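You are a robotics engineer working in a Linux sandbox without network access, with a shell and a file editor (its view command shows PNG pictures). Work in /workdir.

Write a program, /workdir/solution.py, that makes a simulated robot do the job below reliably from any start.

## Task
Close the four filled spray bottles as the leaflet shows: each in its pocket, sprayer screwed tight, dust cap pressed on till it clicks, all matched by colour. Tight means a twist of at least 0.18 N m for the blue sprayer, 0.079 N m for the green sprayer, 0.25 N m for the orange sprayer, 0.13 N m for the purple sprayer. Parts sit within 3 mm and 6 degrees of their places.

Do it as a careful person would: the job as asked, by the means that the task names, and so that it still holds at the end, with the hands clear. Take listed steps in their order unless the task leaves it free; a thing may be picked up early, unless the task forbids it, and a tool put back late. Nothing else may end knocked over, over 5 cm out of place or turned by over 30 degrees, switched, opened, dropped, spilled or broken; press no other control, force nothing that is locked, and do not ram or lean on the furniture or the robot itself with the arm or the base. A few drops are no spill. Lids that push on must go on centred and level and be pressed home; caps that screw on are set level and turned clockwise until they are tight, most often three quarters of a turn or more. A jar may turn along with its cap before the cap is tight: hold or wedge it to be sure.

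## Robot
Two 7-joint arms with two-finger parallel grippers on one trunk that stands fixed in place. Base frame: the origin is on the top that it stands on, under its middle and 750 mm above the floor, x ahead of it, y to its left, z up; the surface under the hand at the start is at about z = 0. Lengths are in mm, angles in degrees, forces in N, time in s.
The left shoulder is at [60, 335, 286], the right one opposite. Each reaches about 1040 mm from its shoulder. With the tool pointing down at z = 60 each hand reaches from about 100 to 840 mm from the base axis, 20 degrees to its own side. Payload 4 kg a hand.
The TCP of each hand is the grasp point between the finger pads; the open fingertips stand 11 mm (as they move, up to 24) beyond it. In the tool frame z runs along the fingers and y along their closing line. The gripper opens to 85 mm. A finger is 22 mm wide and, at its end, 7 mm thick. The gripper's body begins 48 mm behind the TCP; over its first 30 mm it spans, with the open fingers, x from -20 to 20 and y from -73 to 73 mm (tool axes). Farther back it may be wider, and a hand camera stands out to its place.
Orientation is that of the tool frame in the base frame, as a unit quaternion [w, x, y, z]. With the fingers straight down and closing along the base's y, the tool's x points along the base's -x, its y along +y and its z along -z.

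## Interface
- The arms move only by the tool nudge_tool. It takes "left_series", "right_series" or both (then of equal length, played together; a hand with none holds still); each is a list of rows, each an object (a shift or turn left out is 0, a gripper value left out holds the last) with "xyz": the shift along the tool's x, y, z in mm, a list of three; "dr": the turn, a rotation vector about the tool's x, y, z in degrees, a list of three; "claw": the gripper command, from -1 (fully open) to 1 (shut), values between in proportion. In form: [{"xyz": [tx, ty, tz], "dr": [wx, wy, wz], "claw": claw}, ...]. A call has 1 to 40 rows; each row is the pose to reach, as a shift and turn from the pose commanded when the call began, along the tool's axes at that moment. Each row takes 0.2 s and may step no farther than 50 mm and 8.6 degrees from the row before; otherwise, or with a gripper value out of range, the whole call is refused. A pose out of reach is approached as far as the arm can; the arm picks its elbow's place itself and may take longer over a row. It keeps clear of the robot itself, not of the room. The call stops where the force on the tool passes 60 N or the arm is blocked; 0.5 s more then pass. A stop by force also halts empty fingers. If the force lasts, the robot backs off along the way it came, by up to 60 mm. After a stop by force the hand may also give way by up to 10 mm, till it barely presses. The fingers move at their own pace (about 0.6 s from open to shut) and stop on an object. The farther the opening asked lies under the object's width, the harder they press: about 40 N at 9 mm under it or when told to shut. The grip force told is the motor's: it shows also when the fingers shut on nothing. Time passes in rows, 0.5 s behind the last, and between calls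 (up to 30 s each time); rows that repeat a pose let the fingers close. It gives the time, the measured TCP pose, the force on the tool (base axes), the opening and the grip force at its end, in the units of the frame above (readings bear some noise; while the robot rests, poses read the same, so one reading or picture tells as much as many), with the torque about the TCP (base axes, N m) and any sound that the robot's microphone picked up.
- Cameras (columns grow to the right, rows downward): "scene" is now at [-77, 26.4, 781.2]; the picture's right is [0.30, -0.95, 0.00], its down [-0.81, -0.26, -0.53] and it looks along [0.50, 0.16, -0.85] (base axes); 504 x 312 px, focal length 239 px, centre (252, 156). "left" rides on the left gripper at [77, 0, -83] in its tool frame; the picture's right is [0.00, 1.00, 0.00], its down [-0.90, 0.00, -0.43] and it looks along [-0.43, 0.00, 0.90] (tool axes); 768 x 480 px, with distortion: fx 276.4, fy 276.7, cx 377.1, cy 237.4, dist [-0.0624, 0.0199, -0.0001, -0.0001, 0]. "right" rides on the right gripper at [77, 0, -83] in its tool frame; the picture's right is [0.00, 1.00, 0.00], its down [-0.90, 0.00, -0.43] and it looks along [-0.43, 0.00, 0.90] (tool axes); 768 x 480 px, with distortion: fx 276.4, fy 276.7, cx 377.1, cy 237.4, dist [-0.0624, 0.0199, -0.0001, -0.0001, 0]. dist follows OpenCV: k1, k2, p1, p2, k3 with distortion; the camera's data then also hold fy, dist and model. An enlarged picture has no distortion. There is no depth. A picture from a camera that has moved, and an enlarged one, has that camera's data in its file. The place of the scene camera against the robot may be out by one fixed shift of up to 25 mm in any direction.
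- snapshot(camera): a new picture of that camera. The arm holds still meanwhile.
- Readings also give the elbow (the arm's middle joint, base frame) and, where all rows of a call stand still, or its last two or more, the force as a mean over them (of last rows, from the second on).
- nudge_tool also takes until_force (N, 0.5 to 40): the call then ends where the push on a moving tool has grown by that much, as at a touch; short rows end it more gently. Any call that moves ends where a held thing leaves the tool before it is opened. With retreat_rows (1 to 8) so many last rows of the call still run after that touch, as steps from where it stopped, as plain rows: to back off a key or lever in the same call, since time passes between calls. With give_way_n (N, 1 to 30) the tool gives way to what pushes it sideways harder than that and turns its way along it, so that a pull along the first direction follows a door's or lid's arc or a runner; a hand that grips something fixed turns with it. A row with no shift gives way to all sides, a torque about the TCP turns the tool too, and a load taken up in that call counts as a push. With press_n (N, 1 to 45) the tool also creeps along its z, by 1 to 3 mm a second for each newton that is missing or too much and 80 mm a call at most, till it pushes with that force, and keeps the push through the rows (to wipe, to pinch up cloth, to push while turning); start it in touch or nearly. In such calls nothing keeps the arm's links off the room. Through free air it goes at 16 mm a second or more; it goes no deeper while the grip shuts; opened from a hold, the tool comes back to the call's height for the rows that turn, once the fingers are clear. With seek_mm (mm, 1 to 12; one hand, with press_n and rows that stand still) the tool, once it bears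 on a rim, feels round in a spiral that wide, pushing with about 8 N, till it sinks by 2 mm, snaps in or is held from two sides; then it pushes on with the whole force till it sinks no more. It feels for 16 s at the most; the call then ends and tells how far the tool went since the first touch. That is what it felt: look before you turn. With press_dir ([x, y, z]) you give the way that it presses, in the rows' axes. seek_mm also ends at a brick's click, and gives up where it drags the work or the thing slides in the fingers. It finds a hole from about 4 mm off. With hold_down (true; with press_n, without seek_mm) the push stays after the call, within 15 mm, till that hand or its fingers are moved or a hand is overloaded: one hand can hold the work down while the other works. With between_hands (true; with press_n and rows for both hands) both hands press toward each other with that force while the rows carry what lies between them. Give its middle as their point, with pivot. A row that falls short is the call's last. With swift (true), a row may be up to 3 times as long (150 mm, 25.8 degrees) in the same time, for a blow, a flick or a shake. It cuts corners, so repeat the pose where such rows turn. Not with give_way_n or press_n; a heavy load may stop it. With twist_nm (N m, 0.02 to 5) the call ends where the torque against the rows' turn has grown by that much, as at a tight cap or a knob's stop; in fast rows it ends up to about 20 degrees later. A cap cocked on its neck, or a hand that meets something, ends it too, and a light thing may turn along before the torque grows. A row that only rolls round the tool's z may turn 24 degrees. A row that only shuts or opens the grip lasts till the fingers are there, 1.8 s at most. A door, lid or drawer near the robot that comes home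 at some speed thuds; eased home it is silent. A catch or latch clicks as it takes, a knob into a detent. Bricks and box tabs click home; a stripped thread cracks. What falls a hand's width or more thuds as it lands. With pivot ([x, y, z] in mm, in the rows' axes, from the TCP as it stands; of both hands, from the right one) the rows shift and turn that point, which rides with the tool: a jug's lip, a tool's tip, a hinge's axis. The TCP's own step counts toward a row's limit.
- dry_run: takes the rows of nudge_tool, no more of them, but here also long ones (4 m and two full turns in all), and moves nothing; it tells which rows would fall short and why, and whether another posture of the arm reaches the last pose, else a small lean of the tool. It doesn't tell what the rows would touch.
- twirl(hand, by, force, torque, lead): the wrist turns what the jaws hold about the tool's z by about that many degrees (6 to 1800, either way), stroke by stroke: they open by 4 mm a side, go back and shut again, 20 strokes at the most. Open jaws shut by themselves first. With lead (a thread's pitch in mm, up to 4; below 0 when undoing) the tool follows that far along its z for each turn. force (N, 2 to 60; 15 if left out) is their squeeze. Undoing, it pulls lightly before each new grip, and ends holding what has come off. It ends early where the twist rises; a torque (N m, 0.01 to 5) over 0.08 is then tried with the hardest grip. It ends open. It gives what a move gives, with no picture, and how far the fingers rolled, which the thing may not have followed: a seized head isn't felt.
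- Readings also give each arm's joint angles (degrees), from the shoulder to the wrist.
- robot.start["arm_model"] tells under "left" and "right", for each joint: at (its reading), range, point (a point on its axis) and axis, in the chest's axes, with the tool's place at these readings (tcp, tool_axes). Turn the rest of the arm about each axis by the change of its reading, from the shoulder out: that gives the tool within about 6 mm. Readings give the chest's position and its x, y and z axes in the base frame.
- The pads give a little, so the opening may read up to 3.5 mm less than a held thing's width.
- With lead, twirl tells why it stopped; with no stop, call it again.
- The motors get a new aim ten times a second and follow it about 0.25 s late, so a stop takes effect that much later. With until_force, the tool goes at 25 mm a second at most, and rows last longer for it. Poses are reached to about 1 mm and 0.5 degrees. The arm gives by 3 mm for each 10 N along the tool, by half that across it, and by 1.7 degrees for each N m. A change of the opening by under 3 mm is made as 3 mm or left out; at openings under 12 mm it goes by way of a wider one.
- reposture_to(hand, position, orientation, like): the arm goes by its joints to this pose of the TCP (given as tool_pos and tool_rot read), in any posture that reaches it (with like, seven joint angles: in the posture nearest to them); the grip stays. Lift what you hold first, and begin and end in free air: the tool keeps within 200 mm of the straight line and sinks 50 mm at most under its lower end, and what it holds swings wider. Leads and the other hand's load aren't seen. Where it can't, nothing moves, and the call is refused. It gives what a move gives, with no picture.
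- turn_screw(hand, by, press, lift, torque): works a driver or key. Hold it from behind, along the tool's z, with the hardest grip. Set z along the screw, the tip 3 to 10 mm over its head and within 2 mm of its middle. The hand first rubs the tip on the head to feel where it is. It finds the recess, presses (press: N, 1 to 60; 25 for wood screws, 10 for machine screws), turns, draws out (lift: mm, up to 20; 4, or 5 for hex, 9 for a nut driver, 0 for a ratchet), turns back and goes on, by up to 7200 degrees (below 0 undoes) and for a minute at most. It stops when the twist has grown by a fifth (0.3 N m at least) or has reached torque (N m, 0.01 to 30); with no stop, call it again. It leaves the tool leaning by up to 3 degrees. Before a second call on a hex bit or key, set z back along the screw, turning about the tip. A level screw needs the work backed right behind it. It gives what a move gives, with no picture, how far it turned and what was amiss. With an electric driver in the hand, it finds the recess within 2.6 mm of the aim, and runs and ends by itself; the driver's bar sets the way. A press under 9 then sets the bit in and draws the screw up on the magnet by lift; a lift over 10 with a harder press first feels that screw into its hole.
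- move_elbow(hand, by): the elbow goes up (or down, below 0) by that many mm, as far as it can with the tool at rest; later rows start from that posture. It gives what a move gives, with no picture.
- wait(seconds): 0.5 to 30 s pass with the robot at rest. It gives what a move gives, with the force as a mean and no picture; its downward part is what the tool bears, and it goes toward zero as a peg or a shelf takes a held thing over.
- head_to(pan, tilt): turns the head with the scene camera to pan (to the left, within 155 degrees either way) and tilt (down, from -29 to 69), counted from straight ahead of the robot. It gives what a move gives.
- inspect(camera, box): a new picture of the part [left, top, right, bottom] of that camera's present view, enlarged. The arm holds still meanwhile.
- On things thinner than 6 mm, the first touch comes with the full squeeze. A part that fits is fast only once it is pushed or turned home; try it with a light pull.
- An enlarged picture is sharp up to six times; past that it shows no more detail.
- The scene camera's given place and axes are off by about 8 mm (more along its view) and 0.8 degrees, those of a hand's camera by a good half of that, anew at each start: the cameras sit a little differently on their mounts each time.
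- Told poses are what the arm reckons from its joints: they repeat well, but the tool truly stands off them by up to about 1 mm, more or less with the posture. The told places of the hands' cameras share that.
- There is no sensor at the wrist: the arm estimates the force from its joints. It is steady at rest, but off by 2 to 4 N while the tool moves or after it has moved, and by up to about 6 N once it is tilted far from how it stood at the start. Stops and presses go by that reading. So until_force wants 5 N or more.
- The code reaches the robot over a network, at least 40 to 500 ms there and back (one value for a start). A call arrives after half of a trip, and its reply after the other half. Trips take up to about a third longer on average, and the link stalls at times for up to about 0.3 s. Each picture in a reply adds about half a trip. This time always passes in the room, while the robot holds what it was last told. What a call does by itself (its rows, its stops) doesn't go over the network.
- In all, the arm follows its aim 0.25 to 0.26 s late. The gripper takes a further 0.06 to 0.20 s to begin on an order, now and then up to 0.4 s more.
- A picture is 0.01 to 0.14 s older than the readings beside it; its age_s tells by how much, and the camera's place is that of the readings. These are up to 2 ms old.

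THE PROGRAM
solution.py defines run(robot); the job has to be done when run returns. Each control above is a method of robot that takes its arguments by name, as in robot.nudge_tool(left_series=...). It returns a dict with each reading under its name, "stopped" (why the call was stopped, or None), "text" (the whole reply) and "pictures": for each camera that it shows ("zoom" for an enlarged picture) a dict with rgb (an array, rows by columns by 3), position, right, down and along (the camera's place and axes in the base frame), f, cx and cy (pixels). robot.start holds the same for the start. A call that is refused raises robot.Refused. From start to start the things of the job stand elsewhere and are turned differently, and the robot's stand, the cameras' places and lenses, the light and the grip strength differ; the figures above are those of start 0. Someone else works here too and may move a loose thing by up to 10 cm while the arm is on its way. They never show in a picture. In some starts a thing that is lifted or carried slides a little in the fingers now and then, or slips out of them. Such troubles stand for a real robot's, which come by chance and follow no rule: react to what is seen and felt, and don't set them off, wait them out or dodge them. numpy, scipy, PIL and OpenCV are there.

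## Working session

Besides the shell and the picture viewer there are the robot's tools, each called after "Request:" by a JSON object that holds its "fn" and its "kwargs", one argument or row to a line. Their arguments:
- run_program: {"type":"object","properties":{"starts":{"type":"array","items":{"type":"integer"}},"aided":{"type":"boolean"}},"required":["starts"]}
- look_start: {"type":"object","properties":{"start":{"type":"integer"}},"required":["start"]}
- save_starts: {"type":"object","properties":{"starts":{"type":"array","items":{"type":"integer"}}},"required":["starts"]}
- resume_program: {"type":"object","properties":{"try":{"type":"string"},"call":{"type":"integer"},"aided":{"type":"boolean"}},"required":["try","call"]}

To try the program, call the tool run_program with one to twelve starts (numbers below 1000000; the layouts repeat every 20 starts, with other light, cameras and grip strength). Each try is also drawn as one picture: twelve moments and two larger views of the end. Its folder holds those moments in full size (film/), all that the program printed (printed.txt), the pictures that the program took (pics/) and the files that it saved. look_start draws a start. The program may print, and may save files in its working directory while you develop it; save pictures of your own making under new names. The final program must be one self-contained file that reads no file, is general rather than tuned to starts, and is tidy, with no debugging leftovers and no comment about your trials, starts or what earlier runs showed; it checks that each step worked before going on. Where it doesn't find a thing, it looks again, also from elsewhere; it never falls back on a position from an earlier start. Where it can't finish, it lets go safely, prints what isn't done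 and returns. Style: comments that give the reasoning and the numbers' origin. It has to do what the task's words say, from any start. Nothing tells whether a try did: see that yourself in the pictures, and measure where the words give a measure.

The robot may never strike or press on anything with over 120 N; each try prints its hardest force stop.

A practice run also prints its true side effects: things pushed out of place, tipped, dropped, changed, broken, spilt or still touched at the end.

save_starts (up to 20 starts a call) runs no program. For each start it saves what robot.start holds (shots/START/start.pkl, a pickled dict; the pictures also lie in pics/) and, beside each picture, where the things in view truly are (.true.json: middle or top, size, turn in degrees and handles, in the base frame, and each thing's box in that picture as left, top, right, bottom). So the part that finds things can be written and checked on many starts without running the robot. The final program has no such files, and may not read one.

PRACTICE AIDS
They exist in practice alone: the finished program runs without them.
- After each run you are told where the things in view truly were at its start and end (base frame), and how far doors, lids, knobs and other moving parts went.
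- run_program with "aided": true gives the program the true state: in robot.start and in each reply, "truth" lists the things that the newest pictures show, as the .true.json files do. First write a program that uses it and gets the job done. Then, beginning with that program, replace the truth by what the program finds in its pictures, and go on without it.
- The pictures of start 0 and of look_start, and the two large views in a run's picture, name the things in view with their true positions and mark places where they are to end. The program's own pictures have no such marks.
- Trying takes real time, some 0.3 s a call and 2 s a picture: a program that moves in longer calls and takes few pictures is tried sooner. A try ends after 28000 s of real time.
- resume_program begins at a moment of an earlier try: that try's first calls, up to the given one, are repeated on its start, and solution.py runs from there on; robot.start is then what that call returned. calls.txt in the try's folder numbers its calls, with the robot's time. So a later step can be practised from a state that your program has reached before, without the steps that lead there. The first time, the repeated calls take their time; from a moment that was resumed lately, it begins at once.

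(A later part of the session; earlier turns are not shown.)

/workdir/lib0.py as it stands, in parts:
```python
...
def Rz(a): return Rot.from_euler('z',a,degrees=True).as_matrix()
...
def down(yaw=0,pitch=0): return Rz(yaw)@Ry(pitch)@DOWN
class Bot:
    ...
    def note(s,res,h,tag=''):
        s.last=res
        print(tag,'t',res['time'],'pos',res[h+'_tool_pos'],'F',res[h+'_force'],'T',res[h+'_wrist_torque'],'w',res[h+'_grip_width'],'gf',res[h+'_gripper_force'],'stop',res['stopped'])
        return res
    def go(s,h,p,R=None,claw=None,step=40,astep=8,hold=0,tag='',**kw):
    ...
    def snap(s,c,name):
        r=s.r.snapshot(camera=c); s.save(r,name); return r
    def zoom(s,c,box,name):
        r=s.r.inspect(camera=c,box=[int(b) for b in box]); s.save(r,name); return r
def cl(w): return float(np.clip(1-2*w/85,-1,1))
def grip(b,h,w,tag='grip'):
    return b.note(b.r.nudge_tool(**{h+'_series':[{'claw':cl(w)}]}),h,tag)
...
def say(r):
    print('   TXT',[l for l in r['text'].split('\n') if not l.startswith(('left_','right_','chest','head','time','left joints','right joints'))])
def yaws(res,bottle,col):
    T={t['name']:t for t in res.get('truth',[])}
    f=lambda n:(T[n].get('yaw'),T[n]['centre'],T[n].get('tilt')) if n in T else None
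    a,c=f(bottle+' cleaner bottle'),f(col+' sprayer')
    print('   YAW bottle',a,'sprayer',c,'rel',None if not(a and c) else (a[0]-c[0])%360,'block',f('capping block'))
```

```bash
cd /workdir; cut -c1-170 runs/009_start0/printed.txt | grep -v '^grip\|TXT \[\]\|^back\|gauge open'
```

```text
 t 63.0 pos [230.1, 60.5, 220.5] F [0.4, -1.8, -1.0] T [0.34, 0.24, -0.14] w 85.3 gf 0.1 stop None
[[ 0.12  0.87  0.49]
 [ 0.21 -0.5   0.84]
 [ 0.97  0.   -0.24]]
 t 67.4 pos [301.1, 190.0, 164.5] F [-2.1, -0.1, 1.9] T [-0.26, 0.08, -0.13] w 59.8 gf 0.1 stop None
[347.0, -93.9, 484.0] [40.6, 62.5, -41.7, 137.3, -10.9, -92.7, 34.4]
 t 69.2 pos [300.8, 190.3, 74.8] F [-0.9, -1.6, 1.1] T [0.05, 0.08, -0.23] w 59.8 gf 0.0 stop None
 t 72.1 pos [334.0, 249.8, 60.5] F [-4.8, -2.9, 5.9] T [-0.4, 0.17, -0.42] w 59.8 gf 0.2 stop None
 t 73.7 pos [334.1, 249.8, 60.8] F [-4.1, -4.0, 10.8] T [-0.76, 0.45, -0.27] w 59.8 gf 0.1 stop None
[360.9, -56.0, 392.0] [43.2, 75.8, -33.6, 120.0, -1.8, -87.2, 33.2]
   YAW bottle (45.0, [339.0, 258.0, 52.0], 0) sprayer (-80.0, [339.0, 258.0, 64.0], 0) rel 125.0 block (-90.0, [302.0, 220.0, 15.0], 0)
 t 78.8 pos [339.4, 257.8, 112.6] F [0.9, -0.3, -0.7] T [0.17, 0.12, 0.15] w 32.0 gf 0.0 stop None
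turn t 83.6 pos [339.4, 257.8, 112.5] F [0.0, 1.6, -1.0] T [-0.23, -0.01, 0.27] w 21.8 gf 39.9 stop None
   gauge -0.01 own 0.16
   YAW bottle (45.0, [339.0, 258.0, 53.0], 0) sprayer (-120.0, [339.0, 258.0, 64.0], 0) rel 165.0 block (-90.0, [302.0, 220.0, 15.0], 0)
turn t 91.6 pos [339.3, 258.1, 112.3] F [-1.5, -0.4, -0.3] T [0.22, -0.26, 0.18] w 21.8 gf 39.7 stop None
   gauge -0.09 own 0.02
   YAW bottle (45.0, [339.0, 258.0, 52.0], 0) sprayer (-160.0, [339.0, 258.0, 64.0], 0) rel 205.0 block (-90.0, [302.0, 220.0, 15.0], 0)
turn t 99.5 pos [339.3, 258.5, 112.7] F [0.5, 0.8, -0.5] T [0.05, 0.04, 0.29] w 22.1 gf 39.5 stop None
   gauge 0.01 own 0.33
   YAW bottle (45.0, [339.0, 258.0, 52.0], 0) sprayer (160.0, [339.0, 258.0, 63.0], 0) rel 245.0 block (-90.0, [302.0, 220.0, 15.0], 0)
turn t 107.1 pos [339.4, 258.1, 112.1] F [1.7, 1.8, 0.5] T [0.02, 0.19, 0.12] w 21.8 gf 39.9 stop None
   gauge 0.18 own 0.0
   YAW bottle (45.0, [339.0, 258.0, 52.0], 0) sprayer (121.0, [339.0, 258.0, 63.0], 0) rel 284.0 block (-90.0, [302.0, 220.0, 15.0], 0)
turn t 115.1 pos [339.2, 258.0, 111.6] F [-0.8, 2.4, -1.0] T [-0.28, -0.13, 0.09] w 21.8 gf 39.6 stop None
   gauge 0.0 own -0.24
   YAW bottle (45.0, [339.0, 258.0, 52.0], 0) sprayer (81.0, [339.0, 258.0, 63.0], 0) rel 324.0 block (-90.0, [302.0, 220.0, 15.0], 0)
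turn t 123.0 pos [339.4, 258.1, 111.3] F [0.2, 3.3, 0.2] T [-0.53, 0.19, 0.2] w 22.1 gf 40.2 stop None
   gauge -0.03 own 0.09
   YAW bottle (45.0, [339.0, 258.0, 53.0], 0) sprayer (41.0, [339.0, 258.0, 62.0], 0) rel 4.0 block (-90.0, [302.0, 220.0, 15.0], 0)
turn t 131.2 pos [339.1, 257.8, 111.3] F [1.7, -0.8, 0.6] T [0.23, 0.15, 0.17] w 21.8 gf 40.1 stop None
   gauge 0.06 own -0.04
   YAW bottle (45.0, [339.0, 258.0, 52.0], 0) sprayer (1.0, [339.0, 258.0, 62.0], 0) rel 44.0 block (-90.0, [302.0, 220.0, 15.0], 0)
turn t 139.3 pos [340.0, 258.3, 110.9] F [0.6, 3.0, -0.4] T [-0.25, 0.04, 0.16] w 21.8 gf 39.3 stop None
   gauge -0.18 own 0.01
   YAW bottle (45.0, [340.0, 258.0, 53.0], 0) sprayer (-39.0, [340.0, 258.0, 62.0], 0) rel 84.0 block (-90.0, [302.0, 220.0, 15.0], 0)
turn t 147.6 pos [339.9, 258.3, 110.3] F [1.3, -0.4, -0.6] T [0.27, 0.08, 0.35] w 22.1 gf 39.7 stop None
   gauge 0.01 own 0.34
   YAW bottle (45.0, [340.0, 258.0, 53.0], 0) sprayer (-79.0, [340.0, 258.0, 61.0], 0) rel 124.0 block (-90.0, [302.0, 220.0, 15.0], 0)
turn t 155.8 pos [339.7, 258.4, 110.3] F [-0.1, 1.6, -1.7] T [-0.07, -0.2, 0.25] w 21.8 gf 40.0 stop None
   gauge -0.21 own 0.11
   YAW bottle (45.0, [340.0, 258.0, 52.0], 0) sprayer (-119.0, [340.0, 258.0, 61.0], 0) rel 164.0 block (-90.0, [302.0, 220.0, 15.0], 0)
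turn t 164.2 pos [340.0, 258.1, 109.8] F [1.6, 1.0, -0.4] T [-0.18, 0.14, 0.4] w 21.8 gf 40.0 stop None
   gauge 0.01 own 0.38
   YAW bottle (45.0, [340.0, 258.0, 52.0], 0) sprayer (-159.0, [340.0, 258.0, 60.0], 0) rel 204.0 block (-90.0, [302.0, 220.0, 15.0], 0)
turn t 172.4 pos [340.9, 259.0, 109.8] F [4.3, 1.1, 0.1] T [0.06, 0.11, 0.71] w 22.1 gf 39.4 stop None
   gauge -0.16 own 0.65
   YAW bottle (45.0, [340.0, 258.0, 53.0], 0) sprayer (-169.0, [340.0, 258.0, 61.0], 0) rel 214.0 block (-90.0, [302.0, 220.0, 15.0], 0)
turn t 180.9 pos [340.5, 259.1, 109.7] F [3.1, 1.4, 2.2] T [0.0, -0.1, 0.53] w 22.1 gf 40.1 stop None
   gauge -0.11 own 0.26
   YAW bottle (45.0, [340.0, 258.0, 52.0], 0) sprayer (-169.0, [340.0, 258.0, 60.0], 0) rel 214.0 block (-90.0, [302.0, 220.0, 15.0], 0)
turn t 189.3 pos [341.0, 259.2, 109.5] F [3.2, 2.0, 0.3] T [-0.15, -0.05, 0.55] w 22.1 gf 40.1 stop None
   gauge -0.25 own 0.49
   YAW bottle (45.0, [340.0, 258.0, 53.0], 0) sprayer (-169.0, [340.0, 258.0, 61.0], 0) rel 214.0 block (-90.0, [302.0, 220.0, 15.0], 0)
turn t 197.3 pos [340.1, 257.9, 108.7] F [1.3, 2.0, 0.4] T [-0.15, -0.05, 0.57] w 22.1 gf 39.5 stop None
   gauge -0.03 own 0.4
   YAW bottle (45.0, [340.0, 258.0, 52.0], 0) sprayer (-170.0, [340.0, 258.0, 60.0], 0) rel 215.0 block (-90.0, [302.0, 220.0, 15.0], 0)
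turn t 205.5 pos [339.6, 258.1, 108.7] F [2.4, 1.3, -0.3] T [-0.04, 0.0, 0.63] w 22.1 gf 39.7 stop None
   gauge -0.77 own 0.58
   YAW bottle (45.0, [340.0, 258.0, 52.0], 0) sprayer (-170.0, [340.0, 258.0, 60.0], 0) rel 215.0 block (-90.0, [302.0, 220.0, 15.0], 0)
```

```bash
cd /workdir; cat lib0.py > solution.py; cat >> solution.py <<'E'
def run(robot):
    b=Bot(robot); h='left'
    b.last=robot.wait(seconds=0.5)
    grip(b,h,0)
    N=lambda rows,tag,**k:b.note(robot.nudge_tool(left_series=rows,**k),h,tag)
    r=N([{}]*6,'press',press_n=30); say(r)
    b.note(robot.wait(seconds=1),h,'wait')
    N([{}]*2,'still')
    N([{'xyz':[0,0,-1]}]*2,'up1')
    N([{'xyz':[0,0,-3]}]*2,'up3')
    N([{'xyz':[0,0,-3]}]*2,'up3')
    N([{'xyz':[0,0,-3]}]*2,'up3')
    b.note(robot.wait(seconds=1),h,'wait')
    P=30
    for k in range(9):
        if k>=6: P=44
        rows=[{}]*4+[{'dr':[0,0,10*i]} for i in range(1,10)]
        r=N(rows,'turn %d'%P,press_n=P); say(r)
        r=b.snap('right','d%d'%k);yaws(r,'fresh','blue')
        N([{'xyz':[0,0,-0.3*P]}]*2,'unload')
        grip(b,h,32)
        N([{'dr':[0,0,-22.5*i]} for i in range(1,5)],'back')
        b.go(h,[339.2,258,115-0.7*min(k+1,5)],down(-80),hold=2)
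        grip(b,h,0)
E
```

```text
(no output)
```

Request:
{"fn": "resume_program", "kwargs": {
  "try": "006_start0",
  "call": 39,
  "aided": true
}}

```text
start 0: the program ran to its end; ended at 176 s after 73 calls; force stops 0; side effects: batch blue sprayer is still touched; picture: runs/010_start0/film.png
truly, at the start (base frame, mm): fresh cleaner bottle middle [300.0, 75.0, 48.0], turned 4.0 degrees; mint cleaner bottle middle [397.0, 81.0, 48.0], turned 44.0 degrees; orange cleaner bottle middle [303.0, 15.0, 48.0], turned 84.0 degrees; lavender cleaner bottle middle [401.0, 21.0, 48.0], turned 124.0 degrees; blue sprayer middle [308.0, 376.0, 57.0], turned -80.0 degrees; blue dust cap middle [250.0, 416.0, 96.0], turned 10.0 degrees; green sprayer middle [406.0, 393.0, 57.0], turned -80.0 degrees; green dust cap middle [299.0, 425.0, 96.0], turned 10.0 degrees; orange sprayer middle [259.0, 367.0, 57.0], turned -80.0 degrees; orange dust cap middle [348.0, 434.0, 96.0], turned 10.0 degrees; purple sprayer middle [357.0, 384.0, 57.0], turned -80.0 degrees; purple dust cap middle [397.0, 442.0, 96.0], turned 10.0 degrees; filled bottle tray middle [350.0, 48.0, 6.0], turned -86.0 degrees; green sprayer button middle [406.0, 393.0, 114.0], slid to -0.0 (shut 0.0, open 6.0); purple sprayer button middle [357.0, 384.0, 114.0], slid to -0.0 (shut 0.0, open 6.0); blue sprayer button middle [308.0, 376.0, 114.0], slid to -0.0 (shut 0.0, open 6.0)
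truly, at the end (base frame, mm): fresh cleaner bottle middle [339.0, 258.0, 52.0], turned 117.0 degrees; mint cleaner bottle middle [397.0, 81.0, 48.0], turned 44.0 degrees; orange cleaner bottle middle [303.0, 15.0, 48.0], turned 84.0 degrees; lavender cleaner bottle middle [401.0, 21.0, 48.0], turned 124.0 degrees; blue sprayer middle [339.0, 258.0, 60.0], turned -91.0 degrees; blue dust cap middle [250.0, 416.0, 96.0], turned 10.0 degrees; green sprayer middle [406.0, 393.0, 57.0], turned -80.0 degrees; green dust cap middle [299.0, 425.0, 96.0], turned 10.0 degrees; orange sprayer middle [259.0, 367.0, 57.0], turned -80.0 degrees; orange dust cap middle [348.0, 434.0, 96.0], turned 10.0 degrees; purple sprayer middle [357.0, 384.0, 57.0], turned -80.0 degrees; purple dust cap middle [397.0, 442.0, 96.0], turned 10.0 degrees; blue sprayer button middle [339.0, 258.0, 117.0], slid to -0.0 (shut 0.0, open 6.0); capping block middle [302.0, 220.0, 15.0], turned -90.0 degrees; purple sprayer button middle [357.0, 384.0, 114.0], slid to -0.0 (shut 0.0, open 6.0); orange sprayer button middle [259.0, 367.0, 114.0], slid to -0.0 (shut 0.0, open 6.0)
truly, parts that move: green sprayer button slides from 0 (shut) to 6 (open) mm: -0 at the start, -0 to -0 on the way, -0 at the end; purple sprayer button slides from 0 (shut) to 6 (open) mm: -0 at the start, -0 to -0 on the way, -0 at the end; blue sprayer button slides from 0 (shut) to 6 (open) mm: -0 at the start, -0 to -0 on the way, -0 at the end; orange sprayer button slides from 0 (shut) to 6 (open) mm: -0 at the start, -0 to -0 on the way, -0 at the end
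[0.3, 1.5, 0.4] T [-0.14, 0.03, 0.0] w 32.3 gf 0.1 stop None
grip t 140.3 pos [338.7, 258.1, 111.7] F [0.4, 1.5, 0.6] T [-0.14, 0.03, 0.0] w 21.8 gf 40.0 stop None
turn 44 t 144.2 pos [341.1, 258.6, 102.0] F [-4.6, -0.2, 44.2] T [-0.27, 0.1, 0.48] w 21.8 gf 40.1 stop None
   TXT []
   YAW bottle (-106.0, [340.0, 258.0, 52.0], 1) sprayer (47.0, [340.0, 258.0, 60.0], 1) rel 207.0 block (-90.0, [302.0, 220.0, 15.0], 0)
unload t 145.7 pos [340.6, 258.4, 102.2] F [1.4, 1.0, 7.0] T [-0.26, -0.17, 0.32] w 21.8 gf 39.3 stop None
grip t 147.3 pos [340.7, 258.2, 102.3] F [0.4, 2.5, -1.3] T [-0.24, 0.05, 0.24] w 32.3 gf 0.2 stop None
back t 149.5 pos [338.7, 258.4, 99.4] F [-0.3, 0.5, 1.9] T [0.02, -0.17, 0.18] w 32.3 gf 0.0 stop None
 t 150.8 pos [339.0, 258.5, 111.3] F [0.4, 0.3, -0.1] T [-0.1, -0.03, 0.19] w 32.3 gf 0.2 stop None
grip t 152.0 pos [339.0, 258.6, 111.2] F [0.5, 0.4, 0.0] T [-0.09, -0.04, 0.19] w 21.8 gf 40.0 stop None
turn 44 t 155.9 pos [341.1, 258.9, 102.0] F [-6.8, 0.5, 46.8] T [-0.04, 0.07, 0.45] w 22.1 gf 39.8 stop None
   TXT []
   YAW bottle (-174.0, [340.0, 259.0, 52.0], 1) sprayer (-21.0, [340.0, 259.0, 60.0], 0) rel 207.0 block (-90.0, [302.0, 220.0, 15.0], 0)
unload t 157.5 pos [340.6, 258.6, 102.3] F [-0.9, 2.7, 10.3] T [-0.12, -0.2, 0.17] w 22.1 gf 39.7 stop None
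grip t 159.1 pos [340.7, 258.7, 102.4] F [-0.8, 2.6, -0.5] T [-0.16, -0.2, 0.09] w 31.6 gf 0.1 stop None
back t 161.3 pos [339.7, 257.9, 99.2] F [0.1, 1.1, 1.9] T [-0.17, -0.12, -0.03] w 32.0 gf 1.0 stop None
 t 162.6 pos [338.5, 258.6, 111.1] F [0.3, 1.0, -2.4] T [-0.06, 0.03, 0.17] w 31.6 gf 0.0 stop None
grip t 164.1 pos [338.6, 258.6, 111.1] F [0.3, 1.1, -2.3] T [-0.08, 0.03, 0.18] w 22.1 gf 39.6 stop None
turn 44 t 168.0 pos [340.9, 258.7, 104.1] F [-2.3, -0.3, 40.7] T [-0.23, 0.33, 0.25] w 21.8 gf 40.2 stop None
   TXT []
   YAW bottle (117.0, [340.0, 259.0, 52.0], 1) sprayer (-90.0, [340.0, 259.0, 60.0], 1) rel 207.0 block (-90.0, [302.0, 220.0, 15.0], 0)
unload t 169.5 pos [339.8, 258.6, 104.3] F [4.6, 1.4, 3.2] T [-0.2, -0.01, -0.09] w 21.8 gf 39.3 stop None
grip t 171.1 pos [339.8, 258.4, 104.3] F [2.2, 1.8, -0.9] T [-0.23, 0.26, -0.04] w 32.3 gf 0.0 stop None
back t 173.3 pos [338.4, 258.8, 102.3] F [-1.1, 0.7, -2.5] T [-0.01, -0.18, 0.14] w 32.3 gf 0.0 stop None
 t 174.7 pos [338.9, 257.7, 111.4] F [-1.8, 0.9, -3.2] T [-0.1, -0.32, 0.26] w 32.3 gf 0.1 stop None
grip t 176.1 pos [338.9, 257.7, 111.4] F [-1.7, 1.0, -3.1] T [-0.11, -0.3, 0.26] w 21.8 gf 39.4 stop None
```

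```bash
cd /workdir; cut -c1-150 runs/010_start0/printed.txt | grep -v '^grip\|TXT \[\]' | head -48
```

```text
press t 62.0 pos [340.6, 257.9, 115.2] F [-3.8, -1.0, 31.1] T [0.29, 0.21, 0.17] w 22.1 gf 35.8 stop None
wait t 63.7 pos [340.8, 257.8, 115.0] F [-4.0, -1.4, 31.0] T [0.33, 0.06, 0.19] w 22.1 gf 35.9 stop None
still t 64.9 pos [340.8, 257.9, 115.0] F [-4.2, -1.3, 31.5] T [0.35, 0.07, 0.19] w 22.1 gf 35.3 stop None
up1 t 66.0 pos [340.8, 257.8, 115.0] F [-3.6, -1.1, 26.6] T [0.34, 0.05, 0.18] w 22.1 gf 35.8 stop None
up3 t 67.2 pos [340.7, 257.8, 115.1] F [-2.2, -1.5, 18.4] T [0.34, -0.03, 0.19] w 22.1 gf 35.6 stop None
up3 t 68.3 pos [340.6, 257.9, 115.2] F [-1.2, -1.7, 13.3] T [0.32, -0.08, 0.19] w 22.1 gf 35.8 stop None
up3 t 69.5 pos [340.5, 257.9, 115.3] F [0.5, -2.0, 5.1] T [0.28, -0.14, 0.19] w 22.1 gf 35.6 stop None
wait t 71.2 pos [340.5, 258.0, 115.3] F [0.5, -1.9, 5.1] T [0.3, -0.14, 0.2] w 22.1 gf 36.0 stop None
turn 30 t 75.1 pos [341.3, 257.2, 114.0] F [-1.7, 1.8, 26.2] T [-0.28, 0.13, 0.25] w 22.1 gf 35.2 stop None
   YAW bottle (44.0, [341.0, 257.0, 52.0], 0) sprayer (-170.0, [341.0, 257.0, 63.0], 0) rel 214.0 block (-90.0, [302.0, 220.0, 15.0], 0)
unload t 76.6 pos [340.9, 257.5, 114.2] F [1.9, 1.0, 5.3] T [-0.3, -0.12, 0.24] w 22.1 gf 35.5 stop None
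back t 80.0 pos [339.3, 258.5, 112.1] F [-0.3, 1.7, 1.8] T [-0.22, -0.01, 0.17] w 32.0 gf 0.0 stop None
 t 81.4 pos [339.7, 258.2, 113.9] F [0.4, 1.5, 1.1] T [-0.24, 0.11, 0.18] w 32.0 gf 0.0 stop None
turn 30 t 86.6 pos [340.9, 257.2, 112.5] F [-3.6, 0.8, 30.2] T [0.26, 0.03, 0.11] w 22.1 gf 39.9 stop None
   YAW bottle (43.0, [340.0, 258.0, 52.0], 0) sprayer (100.0, [341.0, 258.0, 62.0], 0) rel 303.0 block (-90.0, [302.0, 220.0, 15.0], 0)
unload t 88.1 pos [340.6, 257.4, 112.7] F [-0.1, -0.8, 4.9] T [0.14, -0.17, 0.13] w 22.1 gf 39.6 stop None
back t 91.7 pos [339.4, 258.1, 110.7] F [-1.2, 1.8, -1.4] T [-0.08, -0.24, 0.05] w 32.0 gf 0.2 stop None
 t 93.3 pos [339.2, 258.2, 114.0] F [0.6, 1.0, -1.8] T [0.0, 0.05, 0.22] w 32.0 gf 0.0 stop None
turn 30 t 98.5 pos [341.3, 257.5, 112.5] F [-1.6, 0.9, 28.3] T [-0.01, 0.2, 0.19] w 22.1 gf 39.9 stop None
   YAW bottle (43.0, [341.0, 258.0, 52.0], 0) sprayer (10.0, [341.0, 258.0, 62.0], 0) rel 33.0 block (-90.0, [302.0, 220.0, 15.0], 0)
unload t 100.0 pos [339.7, 258.1, 112.7] F [2.9, 0.6, 2.1] T [-0.25, 0.02, 0.18] w 22.1 gf 40.0 stop None
back t 103.2 pos [339.1, 257.6, 111.9] F [-0.2, 0.6, -0.8] T [-0.08, -0.13, 0.01] w 32.0 gf 0.1 stop None
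 t 104.5 pos [339.0, 258.6, 112.6] F [-0.3, 0.3, -0.7] T [-0.12, -0.09, 0.1] w 32.0 gf 0.1 stop None
turn 30 t 109.8 pos [340.9, 257.9, 111.3] F [-2.4, 2.5, 28.7] T [0.0, 0.05, 0.08] w 22.1 gf 39.7 stop None
   YAW bottle (42.0, [340.0, 258.0, 52.0], 0) sprayer (-80.0, [340.0, 258.0, 61.0], 0) rel 122.0 block (-90.0, [302.0, 220.0, 15.0], 0)
unload t 111.3 pos [340.0, 258.2, 111.6] F [1.4, 0.9, 1.3] T [-0.27, -0.09, 0.19] w 22.1 gf 40.1 stop None
back t 114.4 pos [339.8, 258.8, 110.8] F [0.7, 1.0, -0.5] T [-0.12, -0.07, -0.05] w 32.0 gf 0.0 stop None
 t 115.7 pos [338.8, 257.5, 111.6] F [-0.1, 0.8, 0.0] T [-0.14, -0.07, 0.0] w 32.0 gf 0.1 stop None
turn 30 t 120.8 pos [340.1, 258.0, 110.7] F [-6.2, 1.5, 30.7] T [0.05, -0.18, 0.14] w 22.1 gf 39.8 stop None
   YAW bottle (31.0, [340.0, 258.0, 52.0], 0) sprayer (-170.0, [340.0, 258.0, 60.0], 0) rel 201.0 block (-90.0, [302.0, 220.0, 15.0], 0)
unload t 122.3 pos [339.1, 257.4, 111.0] F [-0.9, 0.8, 3.5] T [0.09, -0.42, 0.02] w 22.1 gf 40.0 stop None
back t 125.9 pos [339.0, 257.6, 109.4] F [-0.1, 0.8, 0.0] T [0.02, 0.05, -0.02] w 32.0 gf 0.0 stop None
 t 127.3 pos [338.8, 257.7, 111.3] F [-0.3, 0.4, -0.1] T [0.06, 0.05, 0.06] w 32.0 gf 0.0 stop None
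turn 30 t 132.3 pos [340.9, 258.0, 108.1] F [-3.5, 0.3, 31.6] T [0.02, 0.07, 0.35] w 21.8 gf 39.4 stop None
   YAW bottle (-46.0, [340.0, 258.0, 52.0], 0) sprayer (113.0, [341.0, 258.0, 60.0], 0) rel 201.0 block (-90.0, [302.0, 220.0, 15.0], 0)
unload t 133.8 pos [340.0, 258.3, 108.4] F [0.4, -0.9, 5.8] T [0.03, -0.21, 0.17] w 21.8 gf 39.5 stop None
back t 137.6 pos [339.0, 257.6, 106.4] F [0.8, 1.6, 0.7] T [-0.14, 0.11, 0.0] w 32.3 gf 0.0 stop None
 t 139.0 pos [338.7, 258.0, 111.7] F [0.3, 1.5, 0.4] T [-0.14, 0.03, 0.0] w 32.3 gf 0.1 stop None
turn 44 t 144.2 pos [341.1, 258.6, 102.0] F [-4.6, -0.2, 44.2] T [-0.27, 0.1, 0.48] w 21.8 gf 40.1 stop None
   YAW bottle (-106.0, [340.0, 258.0, 52.0], 1) sprayer (47.0, [340.0, 258.0, 60.0], 1) rel 207.0 block (-90.0, [302.0, 220.0, 15.0], 0)
unload t 145.7 pos [340.6, 258.4, 102.2] F [1.4, 1.0, 7.0] T [-0.26, -0.17, 0.32] w 21.8 gf 39.3 stop None
back t 149.5 pos [338.7, 258.4, 99.4] F [-0.3, 0.5, 1.9] T [0.02, -0.17, 0.18] w 32.3 gf 0.0 stop None
 t 150.8 pos [339.0, 258.5, 111.3] F [0.4, 0.3, -0.1] T [-0.1, -0.03, 0.19] w 32.3 gf 0.2 stop None
turn 44 t 155.9 pos [341.1, 258.9, 102.0] F [-6.8, 0.5, 46.8] T [-0.04, 0.07, 0.45] w 22.1 gf 39.8 stop None
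   YAW bottle (-174.0, [340.0, 259.0, 52.0], 1) sprayer (-21.0, [340.0, 259.0, 60.0], 0) rel 207.0 block (-90.0, [302.0, 220.0, 15.0], 0)
unload t 157.5 pos [340.6, 258.6, 102.3] F [-0.9, 2.7, 10.3] T [-0.12, -0.2, 0.17] w 22.1 gf 39.7 stop None
back t 161.3 pos [339.7, 257.9, 99.2] F [0.1, 1.1, 1.9] T [-0.17, -0.12, -0.03] w 32.0 gf 1.0 stop None
 t 162.6 pos [338.5, 258.6, 111.1] F [0.3, 1.0, -2.4] T [-0.06, 0.03, 0.17] w 31.6 gf 0.0 stop None
```

```bash
cd /workdir; grep -n '' runs/010_start0/calls.txt | sed -n '76,86p'; cat lib0.py > solution.py; cat >> solution.py <<'E'
def run(robot):
    b=Bot(robot); h='left'
    b.last=robot.wait(seconds=0.5)
    N=lambda rows,tag,**k:b.note(robot.nudge_tool(left_series=rows,**k),h,tag)
    r=b.snap('right','d');yaws(r,'fresh','blue')
    C=np.array([339.2,258.2,20.])
    for k,(lean,P) in enumerate([(0,15),(4,15),(5,15),(6,15),(7,15),(8,15),(7,8)]):
        b.go(h,[339.2,258.2,111],down(-100),hold=2)
        grip(b,h,0)
        T=Rot.from_rotvec(np.array([1,-1,0])/2**.5*lean,degrees=True).as_matrix()  # lean toward (-1,-1)
        b.go(h,C+T@[0,0,91-0.3*P],T@down(-100),hold=1,astep=3,tag='lean %s %s'%(lean,P))
        r=b.snap('right','d');yaws(r,'fresh','blue')
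        r=N([{'dr':[0,0,8*i]} for i in range(1,6)],'turn'); t1=r['left_wrist_torque'][2]
        r=b.snap('right','d');yaws(r,'fresh','blue')
        r=grip(b,h,34); print('   released',round(t1-r['left_wrist_torque'][2],2))
        N([{'xyz':[0,0,-0.3*P]}],'up')
        b.go(h,[339.2,258.2,111],down(-100),hold=1)
    b.go(h,[339.2,258.2,200],down(-100))
    b.go(h,[330,300,200],down(-110),claw=cl(32),hold=2)
    b.go('right',[250,60,200],down(70-90*0-0,-65)@Rz(180),claw=-1,hold=2) if 0 else None
E
```

```text
76:76 115.7 s nudge_tool
77:77 116.8 s nudge_tool
78:78 120.8 s nudge_tool
79:79 121.1 s snapshot
80:80 122.3 s nudge_tool
81:81 123.9 s nudge_tool
82:82 125.9 s nudge_tool
83:83 127.3 s nudge_tool
84:84 128.4 s nudge_tool
85:85 132.3 s nudge_tool
86:86 132.6 s snapshot
```

Request:
{"fn": "resume_program", "kwargs": {
  "try": "010_start0",
  "call": 83,
  "aided": true
}}

```text
start 0: the program ran to its end; ended at 212 s after 67 calls; force stops 0; side effects: none; picture: runs/011_start0/film.png
truly, at the start (base frame, mm): fresh cleaner bottle middle [300.0, 75.0, 48.0], turned 4.0 degrees; mint cleaner bottle middle [397.0, 81.0, 48.0], turned 44.0 degrees; orange cleaner bottle middle [303.0, 15.0, 48.0], turned 84.0 degrees; lavender cleaner bottle middle [401.0, 21.0, 48.0], turned 124.0 degrees; blue sprayer middle [308.0, 376.0, 57.0], turned -80.0 degrees; blue dust cap middle [250.0, 416.0, 96.0], turned 10.0 degrees; green sprayer middle [406.0, 393.0, 57.0], turned -80.0 degrees; green dust cap middle [299.0, 425.0, 96.0], turned 10.0 degrees; orange sprayer middle [259.0, 367.0, 57.0], turned -80.0 degrees; orange dust cap middle [348.0, 434.0, 96.0], turned 10.0 degrees; purple sprayer middle [357.0, 384.0, 57.0], turned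 -80.0 degrees; purple dust cap middle [397.0, 442.0, 96.0], turned 10.0 degrees; filled bottle tray middle [350.0, 48.0, 6.0], turned -86.0 degrees; green sprayer button middle [406.0, 393.0, 114.0], slid to -0.0 (shut 0.0, open 6.0); purple sprayer button middle [357.0, 384.0, 114.0], slid to -0.0 (shut 0.0, open 6.0); blue sprayer button middle [308.0, 376.0, 114.0], slid to -0.0 (shut 0.0, open 6.0)
truly, at the end (base frame, mm): fresh cleaner bottle middle [340.0, 258.0, 52.0], turned 111.0 degrees; mint cleaner bottle middle [397.0, 81.0, 48.0], turned 44.0 degrees; orange cleaner bottle middle [303.0, 15.0, 48.0], turned 84.0 degrees; lavender cleaner bottle middle [401.0, 21.0, 48.0], turned 124.0 degrees; blue sprayer middle [340.0, 258.0, 60.0], turned -91.0 degrees; blue dust cap middle [250.0, 416.0, 96.0], turned 10.0 degrees; green sprayer middle [406.0, 393.0, 57.0], turned -80.0 degrees; green dust cap middle [299.0, 425.0, 96.0], turned 10.0 degrees; orange sprayer middle [259.0, 367.0, 57.0], turned -80.0 degrees; orange dust cap middle [348.0, 434.0, 96.0], turned 10.0 degrees; purple sprayer middle [357.0, 384.0, 57.0], turned -80.0 degrees; blue sprayer button middle [340.0, 258.0, 117.0], slid to -0.0 (shut 0.0, open 6.0); purple sprayer button middle [357.0, 384.0, 114.0], slid to -0.0 (shut 0.0, open 6.0); orange sprayer button middle [259.0, 367.0, 114.0], slid to -0.0 (shut 0.0, open 6.0); green sprayer button middle [406.0, 393.0, 114.0], slid to -0.0 (shut 0.0, open 6.0); capping block middle [302.0, 220.0, 15.0], turned -90.0 degrees
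truly, parts that move: green sprayer button slides from 0 (shut) to 6 (open) mm: -0 at the start, -0 to -0 on the way, -0 at the end; purple sprayer button slides from 0 (shut) to 6 (open) mm: -0 at the start, -0 to -0 on the way, -0 at the end; blue sprayer button slides from 0 (shut) to 6 (open) mm: -0 at the start, -0 to -0 on the way, -0 at the end; orange sprayer button slides from 0 (shut) to 6 (open) mm: -0 at the start, -0 to -0 on the way, -0 at the end
.9, -2.0] T [-0.15, -0.14, 0.13] w 33.7 gf 0.0 stop None
   released 0.2
up t 183.7 pos [331.6, 250.6, 110.8] F [-0.1, 1.9, -1.8] T [-0.14, -0.18, 0.04] w 33.7 gf 0.1 stop None
 t 185.8 pos [339.4, 258.2, 110.3] F [0.7, 1.4, -0.2] T [0.02, 0.21, 0.12] w 33.7 gf 0.0 stop None
 t 187.2 pos [339.4, 258.2, 111.6] F [0.6, 1.5, -0.3] T [-0.06, 0.22, 0.08] w 33.7 gf 0.1 stop None
grip t 188.5 pos [339.4, 258.1, 111.6] F [1.3, 2.0, 0.6] T [-0.05, 0.29, 0.06] w 22.1 gf 39.4 stop None
lean 8 15 t 190.1 pos [331.4, 250.0, 112.1] F [-0.5, 2.4, 16.8] T [0.11, 0.35, 0.03] w 22.1 gf 39.7 stop None
   YAW bottle (-170.0, [337.0, 255.0, 54.0], 7) sprayer (-11.0, [336.0, 254.0, 62.0], 7) rel 201.0 block (-90.0, [302.0, 220.0, 15.0], 0)
turn t 192.2 pos [333.4, 249.9, 111.9] F [1.2, 2.7, 16.0] T [0.02, 0.06, 0.16] w 22.1 gf 39.6 stop None
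   YAW bottle (151.0, [338.0, 255.0, 53.0], 5) sprayer (-51.0, [338.0, 254.0, 61.0], 5) rel 202.0 block (-90.0, [302.0, 220.0, 15.0], 0)
grip t 194.2 pos [333.4, 249.8, 112.1] F [0.9, 1.0, -0.9] T [0.15, 0.15, 0.05] w 34.0 gf 0.1 stop None
   released 0.11
up t 195.2 pos [329.3, 249.5, 110.1] F [0.9, 1.1, -1.3] T [0.14, 0.15, 0.11] w 34.0 gf 0.2 stop None
 t 197.3 pos [339.9, 258.2, 110.4] F [-0.4, 2.2, 0.1] T [-0.05, -0.2, 0.11] w 34.0 gf 0.1 stop None
 t 198.6 pos [339.3, 257.8, 111.6] F [-0.1, 2.3, 0.2] T [-0.11, -0.04, 0.14] w 34.0 gf 0.0 stop None
grip t 200.0 pos [339.5, 257.8, 111.7] F [0.2, 2.8, 0.2] T [-0.13, -0.06, 0.07] w 21.8 gf 39.7 stop None
lean 7 8 t 201.6 pos [332.4, 251.1, 112.4] F [0.7, 0.7, 13.6] T [0.1, 0.64, 0.19] w 21.8 gf 40.0 stop None
   YAW bottle (150.0, [337.0, 255.0, 54.0], 6) sprayer (-51.0, [337.0, 254.0, 62.0], 6) rel 201.0 block (-90.0, [302.0, 220.0, 15.0], 0)
turn t 203.7 pos [332.8, 250.5, 112.3] F [2.8, 3.4, 14.6] T [-0.34, 0.36, 0.35] w 21.8 gf 39.3 stop None
   YAW bottle (111.0, [337.0, 255.0, 54.0], 6) sprayer (-91.0, [337.0, 254.0, 62.0], 6) rel 202.0 block (-90.0, [302.0, 220.0, 15.0], 0)
grip t 205.6 pos [332.7, 250.5, 112.5] F [1.8, 2.9, 1.5] T [-0.3, 0.22, 0.27] w 34.3 gf 0.0 stop None
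   released 0.08
up t 206.5 pos [330.8, 250.6, 109.8] F [1.4, 2.7, 1.0] T [-0.33, 0.12, 0.34] w 34.3 gf 0.0 stop None
 t 208.7 pos [339.5, 258.0, 110.8] F [-0.3, 1.0, -0.2] T [0.04, -0.11, 0.14] w 34.3 gf 0.1 stop None
 t 210.0 pos [339.8, 257.7, 200.6] F [2.5, 0.5, -1.5] T [0.1, 0.3, 0.06] w 34.3 gf 0.1 stop None
 t 211.6 pos [329.4, 300.2, 200.0] F [2.8, 1.6, -1.9] T [-0.06, 0.24, 0.01] w 31.6 gf 0.0 stop None
```

```bash
cd /workdir; cut -c1-130 runs/011_start0/printed.txt | grep -v '^grip\|TXT \[\]\|^up\|^ t' | sed 's/block.*//' | head -48
```

```text
   YAW bottle (31.0, [340.0, 258.0, 52.0], 0) sprayer (-170.0, [340.0, 258.0, 60.0], 0) rel 201.0 
lean 0 15 t 132.9 pos [339.6, 257.8, 111.2] F [-1.3, -0.2, 13.7] T [0.23, 0.27, 0.26] w 21.8 gf 39.4 stop None
   YAW bottle (30.0, [340.0, 258.0, 52.0], 0) sprayer (-171.0, [340.0, 258.0, 60.0], 0) rel 201.0 
turn t 135.0 pos [340.1, 257.8, 111.2] F [-1.7, 0.9, 12.5] T [-0.27, 0.14, 0.27] w 21.8 gf 39.4 stop None
   YAW bottle (-9.0, [340.0, 257.0, 52.0], 0) sprayer (149.0, [340.0, 257.0, 60.0], 0) rel 202.0 
   released 0.11
lean 4 15 t 144.2 pos [335.5, 254.4, 111.4] F [-0.3, 3.7, 12.0] T [-0.17, 0.41, 0.13] w 21.8 gf 40.4 stop None
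   YAW bottle (-10.0, [338.0, 256.0, 53.0], 4) sprayer (149.0, [338.0, 255.0, 61.0], 4) rel 201.0 
turn t 146.3 pos [337.0, 254.1, 111.1] F [1.8, 3.0, 12.4] T [-0.11, 0.24, 0.13] w 21.8 gf 39.8 stop None
   YAW bottle (-49.0, [339.0, 256.0, 53.0], 3) sprayer (110.0, [338.0, 255.0, 61.0], 3) rel 201.0 
   released 0.02
lean 5 15 t 155.5 pos [335.2, 253.5, 111.7] F [0.9, 1.9, 12.8] T [-0.04, 0.43, 0.18] w 22.1 gf 40.0 stop None
   YAW bottle (-49.0, [338.0, 256.0, 53.0], 3) sprayer (109.0, [338.0, 256.0, 61.0], 3) rel 202.0 
turn t 157.6 pos [336.3, 253.3, 111.6] F [3.0, 3.1, 10.0] T [-0.66, 0.01, -0.01] w 22.1 gf 39.8 stop None
   YAW bottle (-89.0, [339.0, 256.0, 53.0], 2) sprayer (70.0, [338.0, 256.0, 61.0], 2) rel 201.0 
   released 0.08
lean 6 15 t 166.9 pos [334.0, 252.3, 111.7] F [-1.0, 3.6, 14.6] T [0.1, 0.41, 0.19] w 21.8 gf 40.1 stop None
   YAW bottle (-89.0, [338.0, 255.0, 53.0], 5) sprayer (69.0, [337.0, 254.0, 61.0], 5) rel 202.0 
turn t 169.1 pos [334.7, 251.8, 111.7] F [2.5, 3.4, 14.1] T [-0.03, 0.35, 0.27] w 21.8 gf 39.9 stop None
   YAW bottle (-129.0, [338.0, 255.0, 53.0], 5) sprayer (29.0, [337.0, 255.0, 61.0], 5) rel 202.0 
   released 0.1
lean 7 15 t 178.4 pos [332.7, 251.5, 112.0] F [-0.9, 1.7, 14.7] T [-0.08, 0.38, 0.17] w 21.8 gf 39.8 stop None
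   YAW bottle (-129.0, [337.0, 255.0, 54.0], 6) sprayer (29.0, [337.0, 254.0, 62.0], 6) rel 202.0 
turn t 180.4 pos [334.7, 251.5, 112.0] F [1.1, 2.1, 13.5] T [-0.14, -0.09, 0.33] w 21.8 gf 39.7 stop None
   YAW bottle (-168.0, [338.0, 255.0, 53.0], 5) sprayer (-10.0, [337.0, 255.0, 61.0], 5) rel 202.0 
   released 0.2
lean 8 15 t 190.1 pos [331.4, 250.0, 112.1] F [-0.5, 2.4, 16.8] T [0.11, 0.35, 0.03] w 22.1 gf 39.7 stop None
   YAW bottle (-170.0, [337.0, 255.0, 54.0], 7) sprayer (-11.0, [336.0, 254.0, 62.0], 7) rel 201.0 
turn t 192.2 pos [333.4, 249.9, 111.9] F [1.2, 2.7, 16.0] T [0.02, 0.06, 0.16] w 22.1 gf 39.6 stop None
   YAW bottle (151.0, [338.0, 255.0, 53.0], 5) sprayer (-51.0, [338.0, 254.0, 61.0], 5) rel 202.0 
   released 0.11
lean 7 8 t 201.6 pos [332.4, 251.1, 112.4] F [0.7, 0.7, 13.6] T [0.1, 0.64, 0.19] w 21.8 gf 40.0 stop None
   YAW bottle (150.0, [337.0, 255.0, 54.0], 6) sprayer (-51.0, [337.0, 254.0, 62.0], 6) rel 201.0 
turn t 203.7 pos [332.8, 250.5, 112.3] F [2.8, 3.4, 14.6] T [-0.34, 0.36, 0.35] w 21.8 gf 39.3 stop None
   YAW bottle (111.0, [337.0, 255.0, 54.0], 6) sprayer (-91.0, [337.0, 254.0, 62.0], 6) rel 202.0 
   released 0.08
```

```bash
cd /workdir; cat lib0.py > solution.py; cat >> solution.py <<'E'
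def run(robot):
    b=Bot(robot); h='left'
    b.last=robot.wait(seconds=0.5)
    N=lambda rows,tag,**k:b.note(robot.nudge_tool(left_series=rows,**k),h,tag)
    for k,P in enumerate([20,30,35,40,45,45,45,52,52,52]):
        b.go(h,[339.2,258.2,125.5],down(-100),hold=2,claw=cl(26))
        grip(b,h,0)
        r=N([{}]*6,'press %d'%P,press_n=min(P,45))
        if P>45: N([{'xyz':[0,0,(P-45)*.33]}]*2,'more')
        if k in(0,4): b.zoom('right',[330,130,530,280],'c%d'%k)
        r=N([{'dr':[0,0,5*i]} for i in range(1,7)],'turn'); t1=r['left_wrist_torque'][2]
        r=b.snap('right','d');yaws(r,'fresh','blue')
        r=N([{'xyz':[0,0,-0.33*P]}],'up'); t2=r['left_wrist_torque'][2]
        r=grip(b,h,26); print('   released',round(t1-t2,2),round(t1-r['left_wrist_torque'][2],2))
E
```

```text
(no output)
```

Request:
{"fn": "resume_program", "kwargs": {
  "try": "010_start0",
  "call": 83,
  "aided": true
}}

```text
start 0: the program ran to its end; ended at 234 s after 76 calls; force stops 0; side effects: none; picture: runs/012_start0/film.png
truly, at the start (base frame, mm): fresh cleaner bottle middle [300.0, 75.0, 48.0], turned 4.0 degrees; mint cleaner bottle middle [397.0, 81.0, 48.0], turned 44.0 degrees; orange cleaner bottle middle [303.0, 15.0, 48.0], turned 84.0 degrees; lavender cleaner bottle middle [401.0, 21.0, 48.0], turned 124.0 degrees; blue sprayer middle [308.0, 376.0, 57.0], turned -80.0 degrees; blue dust cap middle [250.0, 416.0, 96.0], turned 10.0 degrees; green sprayer middle [406.0, 393.0, 57.0], turned -80.0 degrees; green dust cap middle [299.0, 425.0, 96.0], turned 10.0 degrees; orange sprayer middle [259.0, 367.0, 57.0], turned -80.0 degrees; orange dust cap middle [348.0, 434.0, 96.0], turned 10.0 degrees; purple sprayer middle [357.0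, 384.0, 57.0], turned -80.0 degrees; purple dust cap middle [397.0, 442.0, 96.0], turned 10.0 degrees; filled bottle tray middle [350.0, 48.0, 6.0], turned -86.0 degrees; green sprayer button middle [406.0, 393.0, 114.0], slid to -0.0 (shut 0.0, open 6.0); purple sprayer button middle [357.0, 384.0, 114.0], slid to -0.0 (shut 0.0, open 6.0); blue sprayer button middle [308.0, 376.0, 114.0], slid to -0.0 (shut 0.0, open 6.0)
truly, at the end (base frame, mm): fresh cleaner bottle middle [340.0, 258.0, 52.0], turned 116.0 degrees; mint cleaner bottle middle [397.0, 81.0, 48.0], turned 44.0 degrees; orange cleaner bottle middle [303.0, 15.0, 48.0], turned 84.0 degrees; lavender cleaner bottle middle [401.0, 21.0, 48.0], turned 124.0 degrees; blue sprayer middle [340.0, 258.0, 60.0], turned -98.0 degrees; blue dust cap middle [250.0, 416.0, 96.0], turned 10.0 degrees; green sprayer middle [406.0, 393.0, 57.0], turned -80.0 degrees; green dust cap middle [299.0, 425.0, 96.0], turned 10.0 degrees; orange sprayer middle [259.0, 367.0, 57.0], turned -80.0 degrees; orange dust cap middle [348.0, 434.0, 96.0], turned 10.0 degrees; purple sprayer middle [357.0, 384.0, 57.0], turned -80.0 degrees; purple dust cap middle [397.0, 442.0, 96.0], turned 10.0 degrees; blue sprayer button middle [340.0, 258.0, 117.0], slid to -0.0 (shut 0.0, open 6.0); capping block middle [302.0, 220.0, 15.0], turned -90.0 degrees; purple sprayer button middle [357.0, 384.0, 114.0], slid to -0.0 (shut 0.0, open 6.0); orange sprayer button middle [259.0, 367.0, 114.0], slid to -0.0 (shut 0.0, open 6.0)
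truly, parts that move: green sprayer button slides from 0 (shut) to 6 (open) mm: -0 at the start, -0 to -0 on the way, -0 at the end; purple sprayer button slides from 0 (shut) to 6 (open) mm: -0 at the start, -0 to -0 on the way, -0 at the end; blue sprayer button slides from 0 (shut) to 6 (open) mm: -0 at the start, -0 to -0 on the way, -0 at the end; orange sprayer button slides from 0 (shut) to 6 (open) mm: -0 at the start, -0 to -0 on the way, -0 at the end
 0.2, 0.19] w 16.7 gf 40.0 stop None
press 52 t 204.9 pos [340.5, 258.0, 125.0] F [-5.1, -2.6, 44.2] T [0.17, 0.4, 0.16] w 16.7 gf 40.0 stop None
more t 206.1 pos [340.8, 258.0, 125.0] F [-5.3, -2.8, 52.1] T [0.18, 0.42, 0.16] w 16.7 gf 39.6 stop None
turn t 208.3 pos [340.6, 258.5, 125.0] F [-5.1, -2.9, 54.6] T [0.22, 0.44, 0.32] w 16.7 gf 40.3 stop None
   YAW bottle (175.0, [340.0, 259.0, 52.0], 1) sprayer (-39.0, [340.0, 259.0, 60.0], 1) rel 214.0 block (-90.0, [302.0, 220.0, 15.0], 0)
up t 209.7 pos [339.3, 257.8, 125.3] F [3.1, -0.2, 7.1] T [0.17, 0.15, 0.01] w 16.7 gf 40.1 stop None
grip t 211.3 pos [339.1, 257.8, 125.3] F [2.6, -0.7, 0.8] T [0.28, 0.22, 0.09] w 25.8 gf 0.1 stop None
   released 0.31 0.23
 t 213.2 pos [338.8, 258.2, 123.6] F [1.0, 1.6, -0.3] T [-0.27, 0.13, 0.17] w 25.8 gf 0.1 stop None
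grip t 214.6 pos [339.6, 258.0, 125.4] F [0.8, 0.4, 3.5] T [-0.07, -0.13, 0.23] w 16.7 gf 39.9 stop None
press 52 t 216.6 pos [340.3, 258.4, 124.8] F [-3.7, -1.4, 45.2] T [0.02, 0.27, 0.21] w 16.7 gf 39.9 stop None
more t 217.7 pos [340.8, 258.3, 124.7] F [-4.5, -0.8, 50.6] T [0.06, 0.27, 0.23] w 16.7 gf 40.4 stop None
turn t 219.6 pos [340.5, 258.6, 124.7] F [-5.9, -2.0, 51.7] T [-0.09, 0.34, 0.44] w 16.7 gf 39.8 stop None
   YAW bottle (146.0, [340.0, 259.0, 52.0], 1) sprayer (-68.0, [340.0, 259.0, 60.0], 1) rel 214.0 block (-90.0, [302.0, 220.0, 15.0], 0)
up t 221.0 pos [339.3, 258.2, 125.3] F [0.7, 0.4, 5.9] T [0.12, 0.0, 0.15] w 16.7 gf 40.0 stop None
grip t 222.6 pos [339.3, 258.2, 125.3] F [0.1, 0.7, -0.6] T [0.04, 0.01, 0.15] w 25.8 gf 0.1 stop None
   released 0.29 0.29
 t 224.5 pos [338.2, 257.7, 123.8] F [-0.1, 0.7, 0.1] T [0.09, 0.03, 0.15] w 25.8 gf 0.1 stop None
grip t 225.7 pos [338.2, 257.6, 124.0] F [-0.1, 0.7, 0.7] T [0.07, 0.05, 0.17] w 21.1 gf 39.6 stop None
press 52 t 227.7 pos [340.4, 258.2, 123.0] F [-4.0, -1.9, 44.6] T [-0.16, 0.14, 0.18] w 21.8 gf 39.5 stop None
more t 228.8 pos [340.7, 258.2, 123.0] F [-5.3, -2.1, 50.8] T [-0.15, 0.2, 0.2] w 21.8 gf 39.6 stop None
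turn t 230.8 pos [340.3, 258.4, 122.9] F [-6.0, -4.5, 52.1] T [0.4, 0.31, 0.32] w 21.8 gf 40.0 stop None
   YAW bottle (116.0, [340.0, 259.0, 52.0], 1) sprayer (-98.0, [340.0, 259.0, 60.0], 1) rel 214.0 block (-90.0, [302.0, 220.0, 15.0], 0)
up t 232.1 pos [339.3, 258.1, 123.0] F [2.9, -1.2, 3.2] T [0.29, 0.01, 0.11] w 21.8 gf 40.0 stop None
grip t 233.7 pos [339.2, 257.9, 123.0] F [1.9, -0.5, -1.2] T [0.28, 0.26, 0.2] w 25.8 gf 0.2 stop None
   released 0.21 0.12
```

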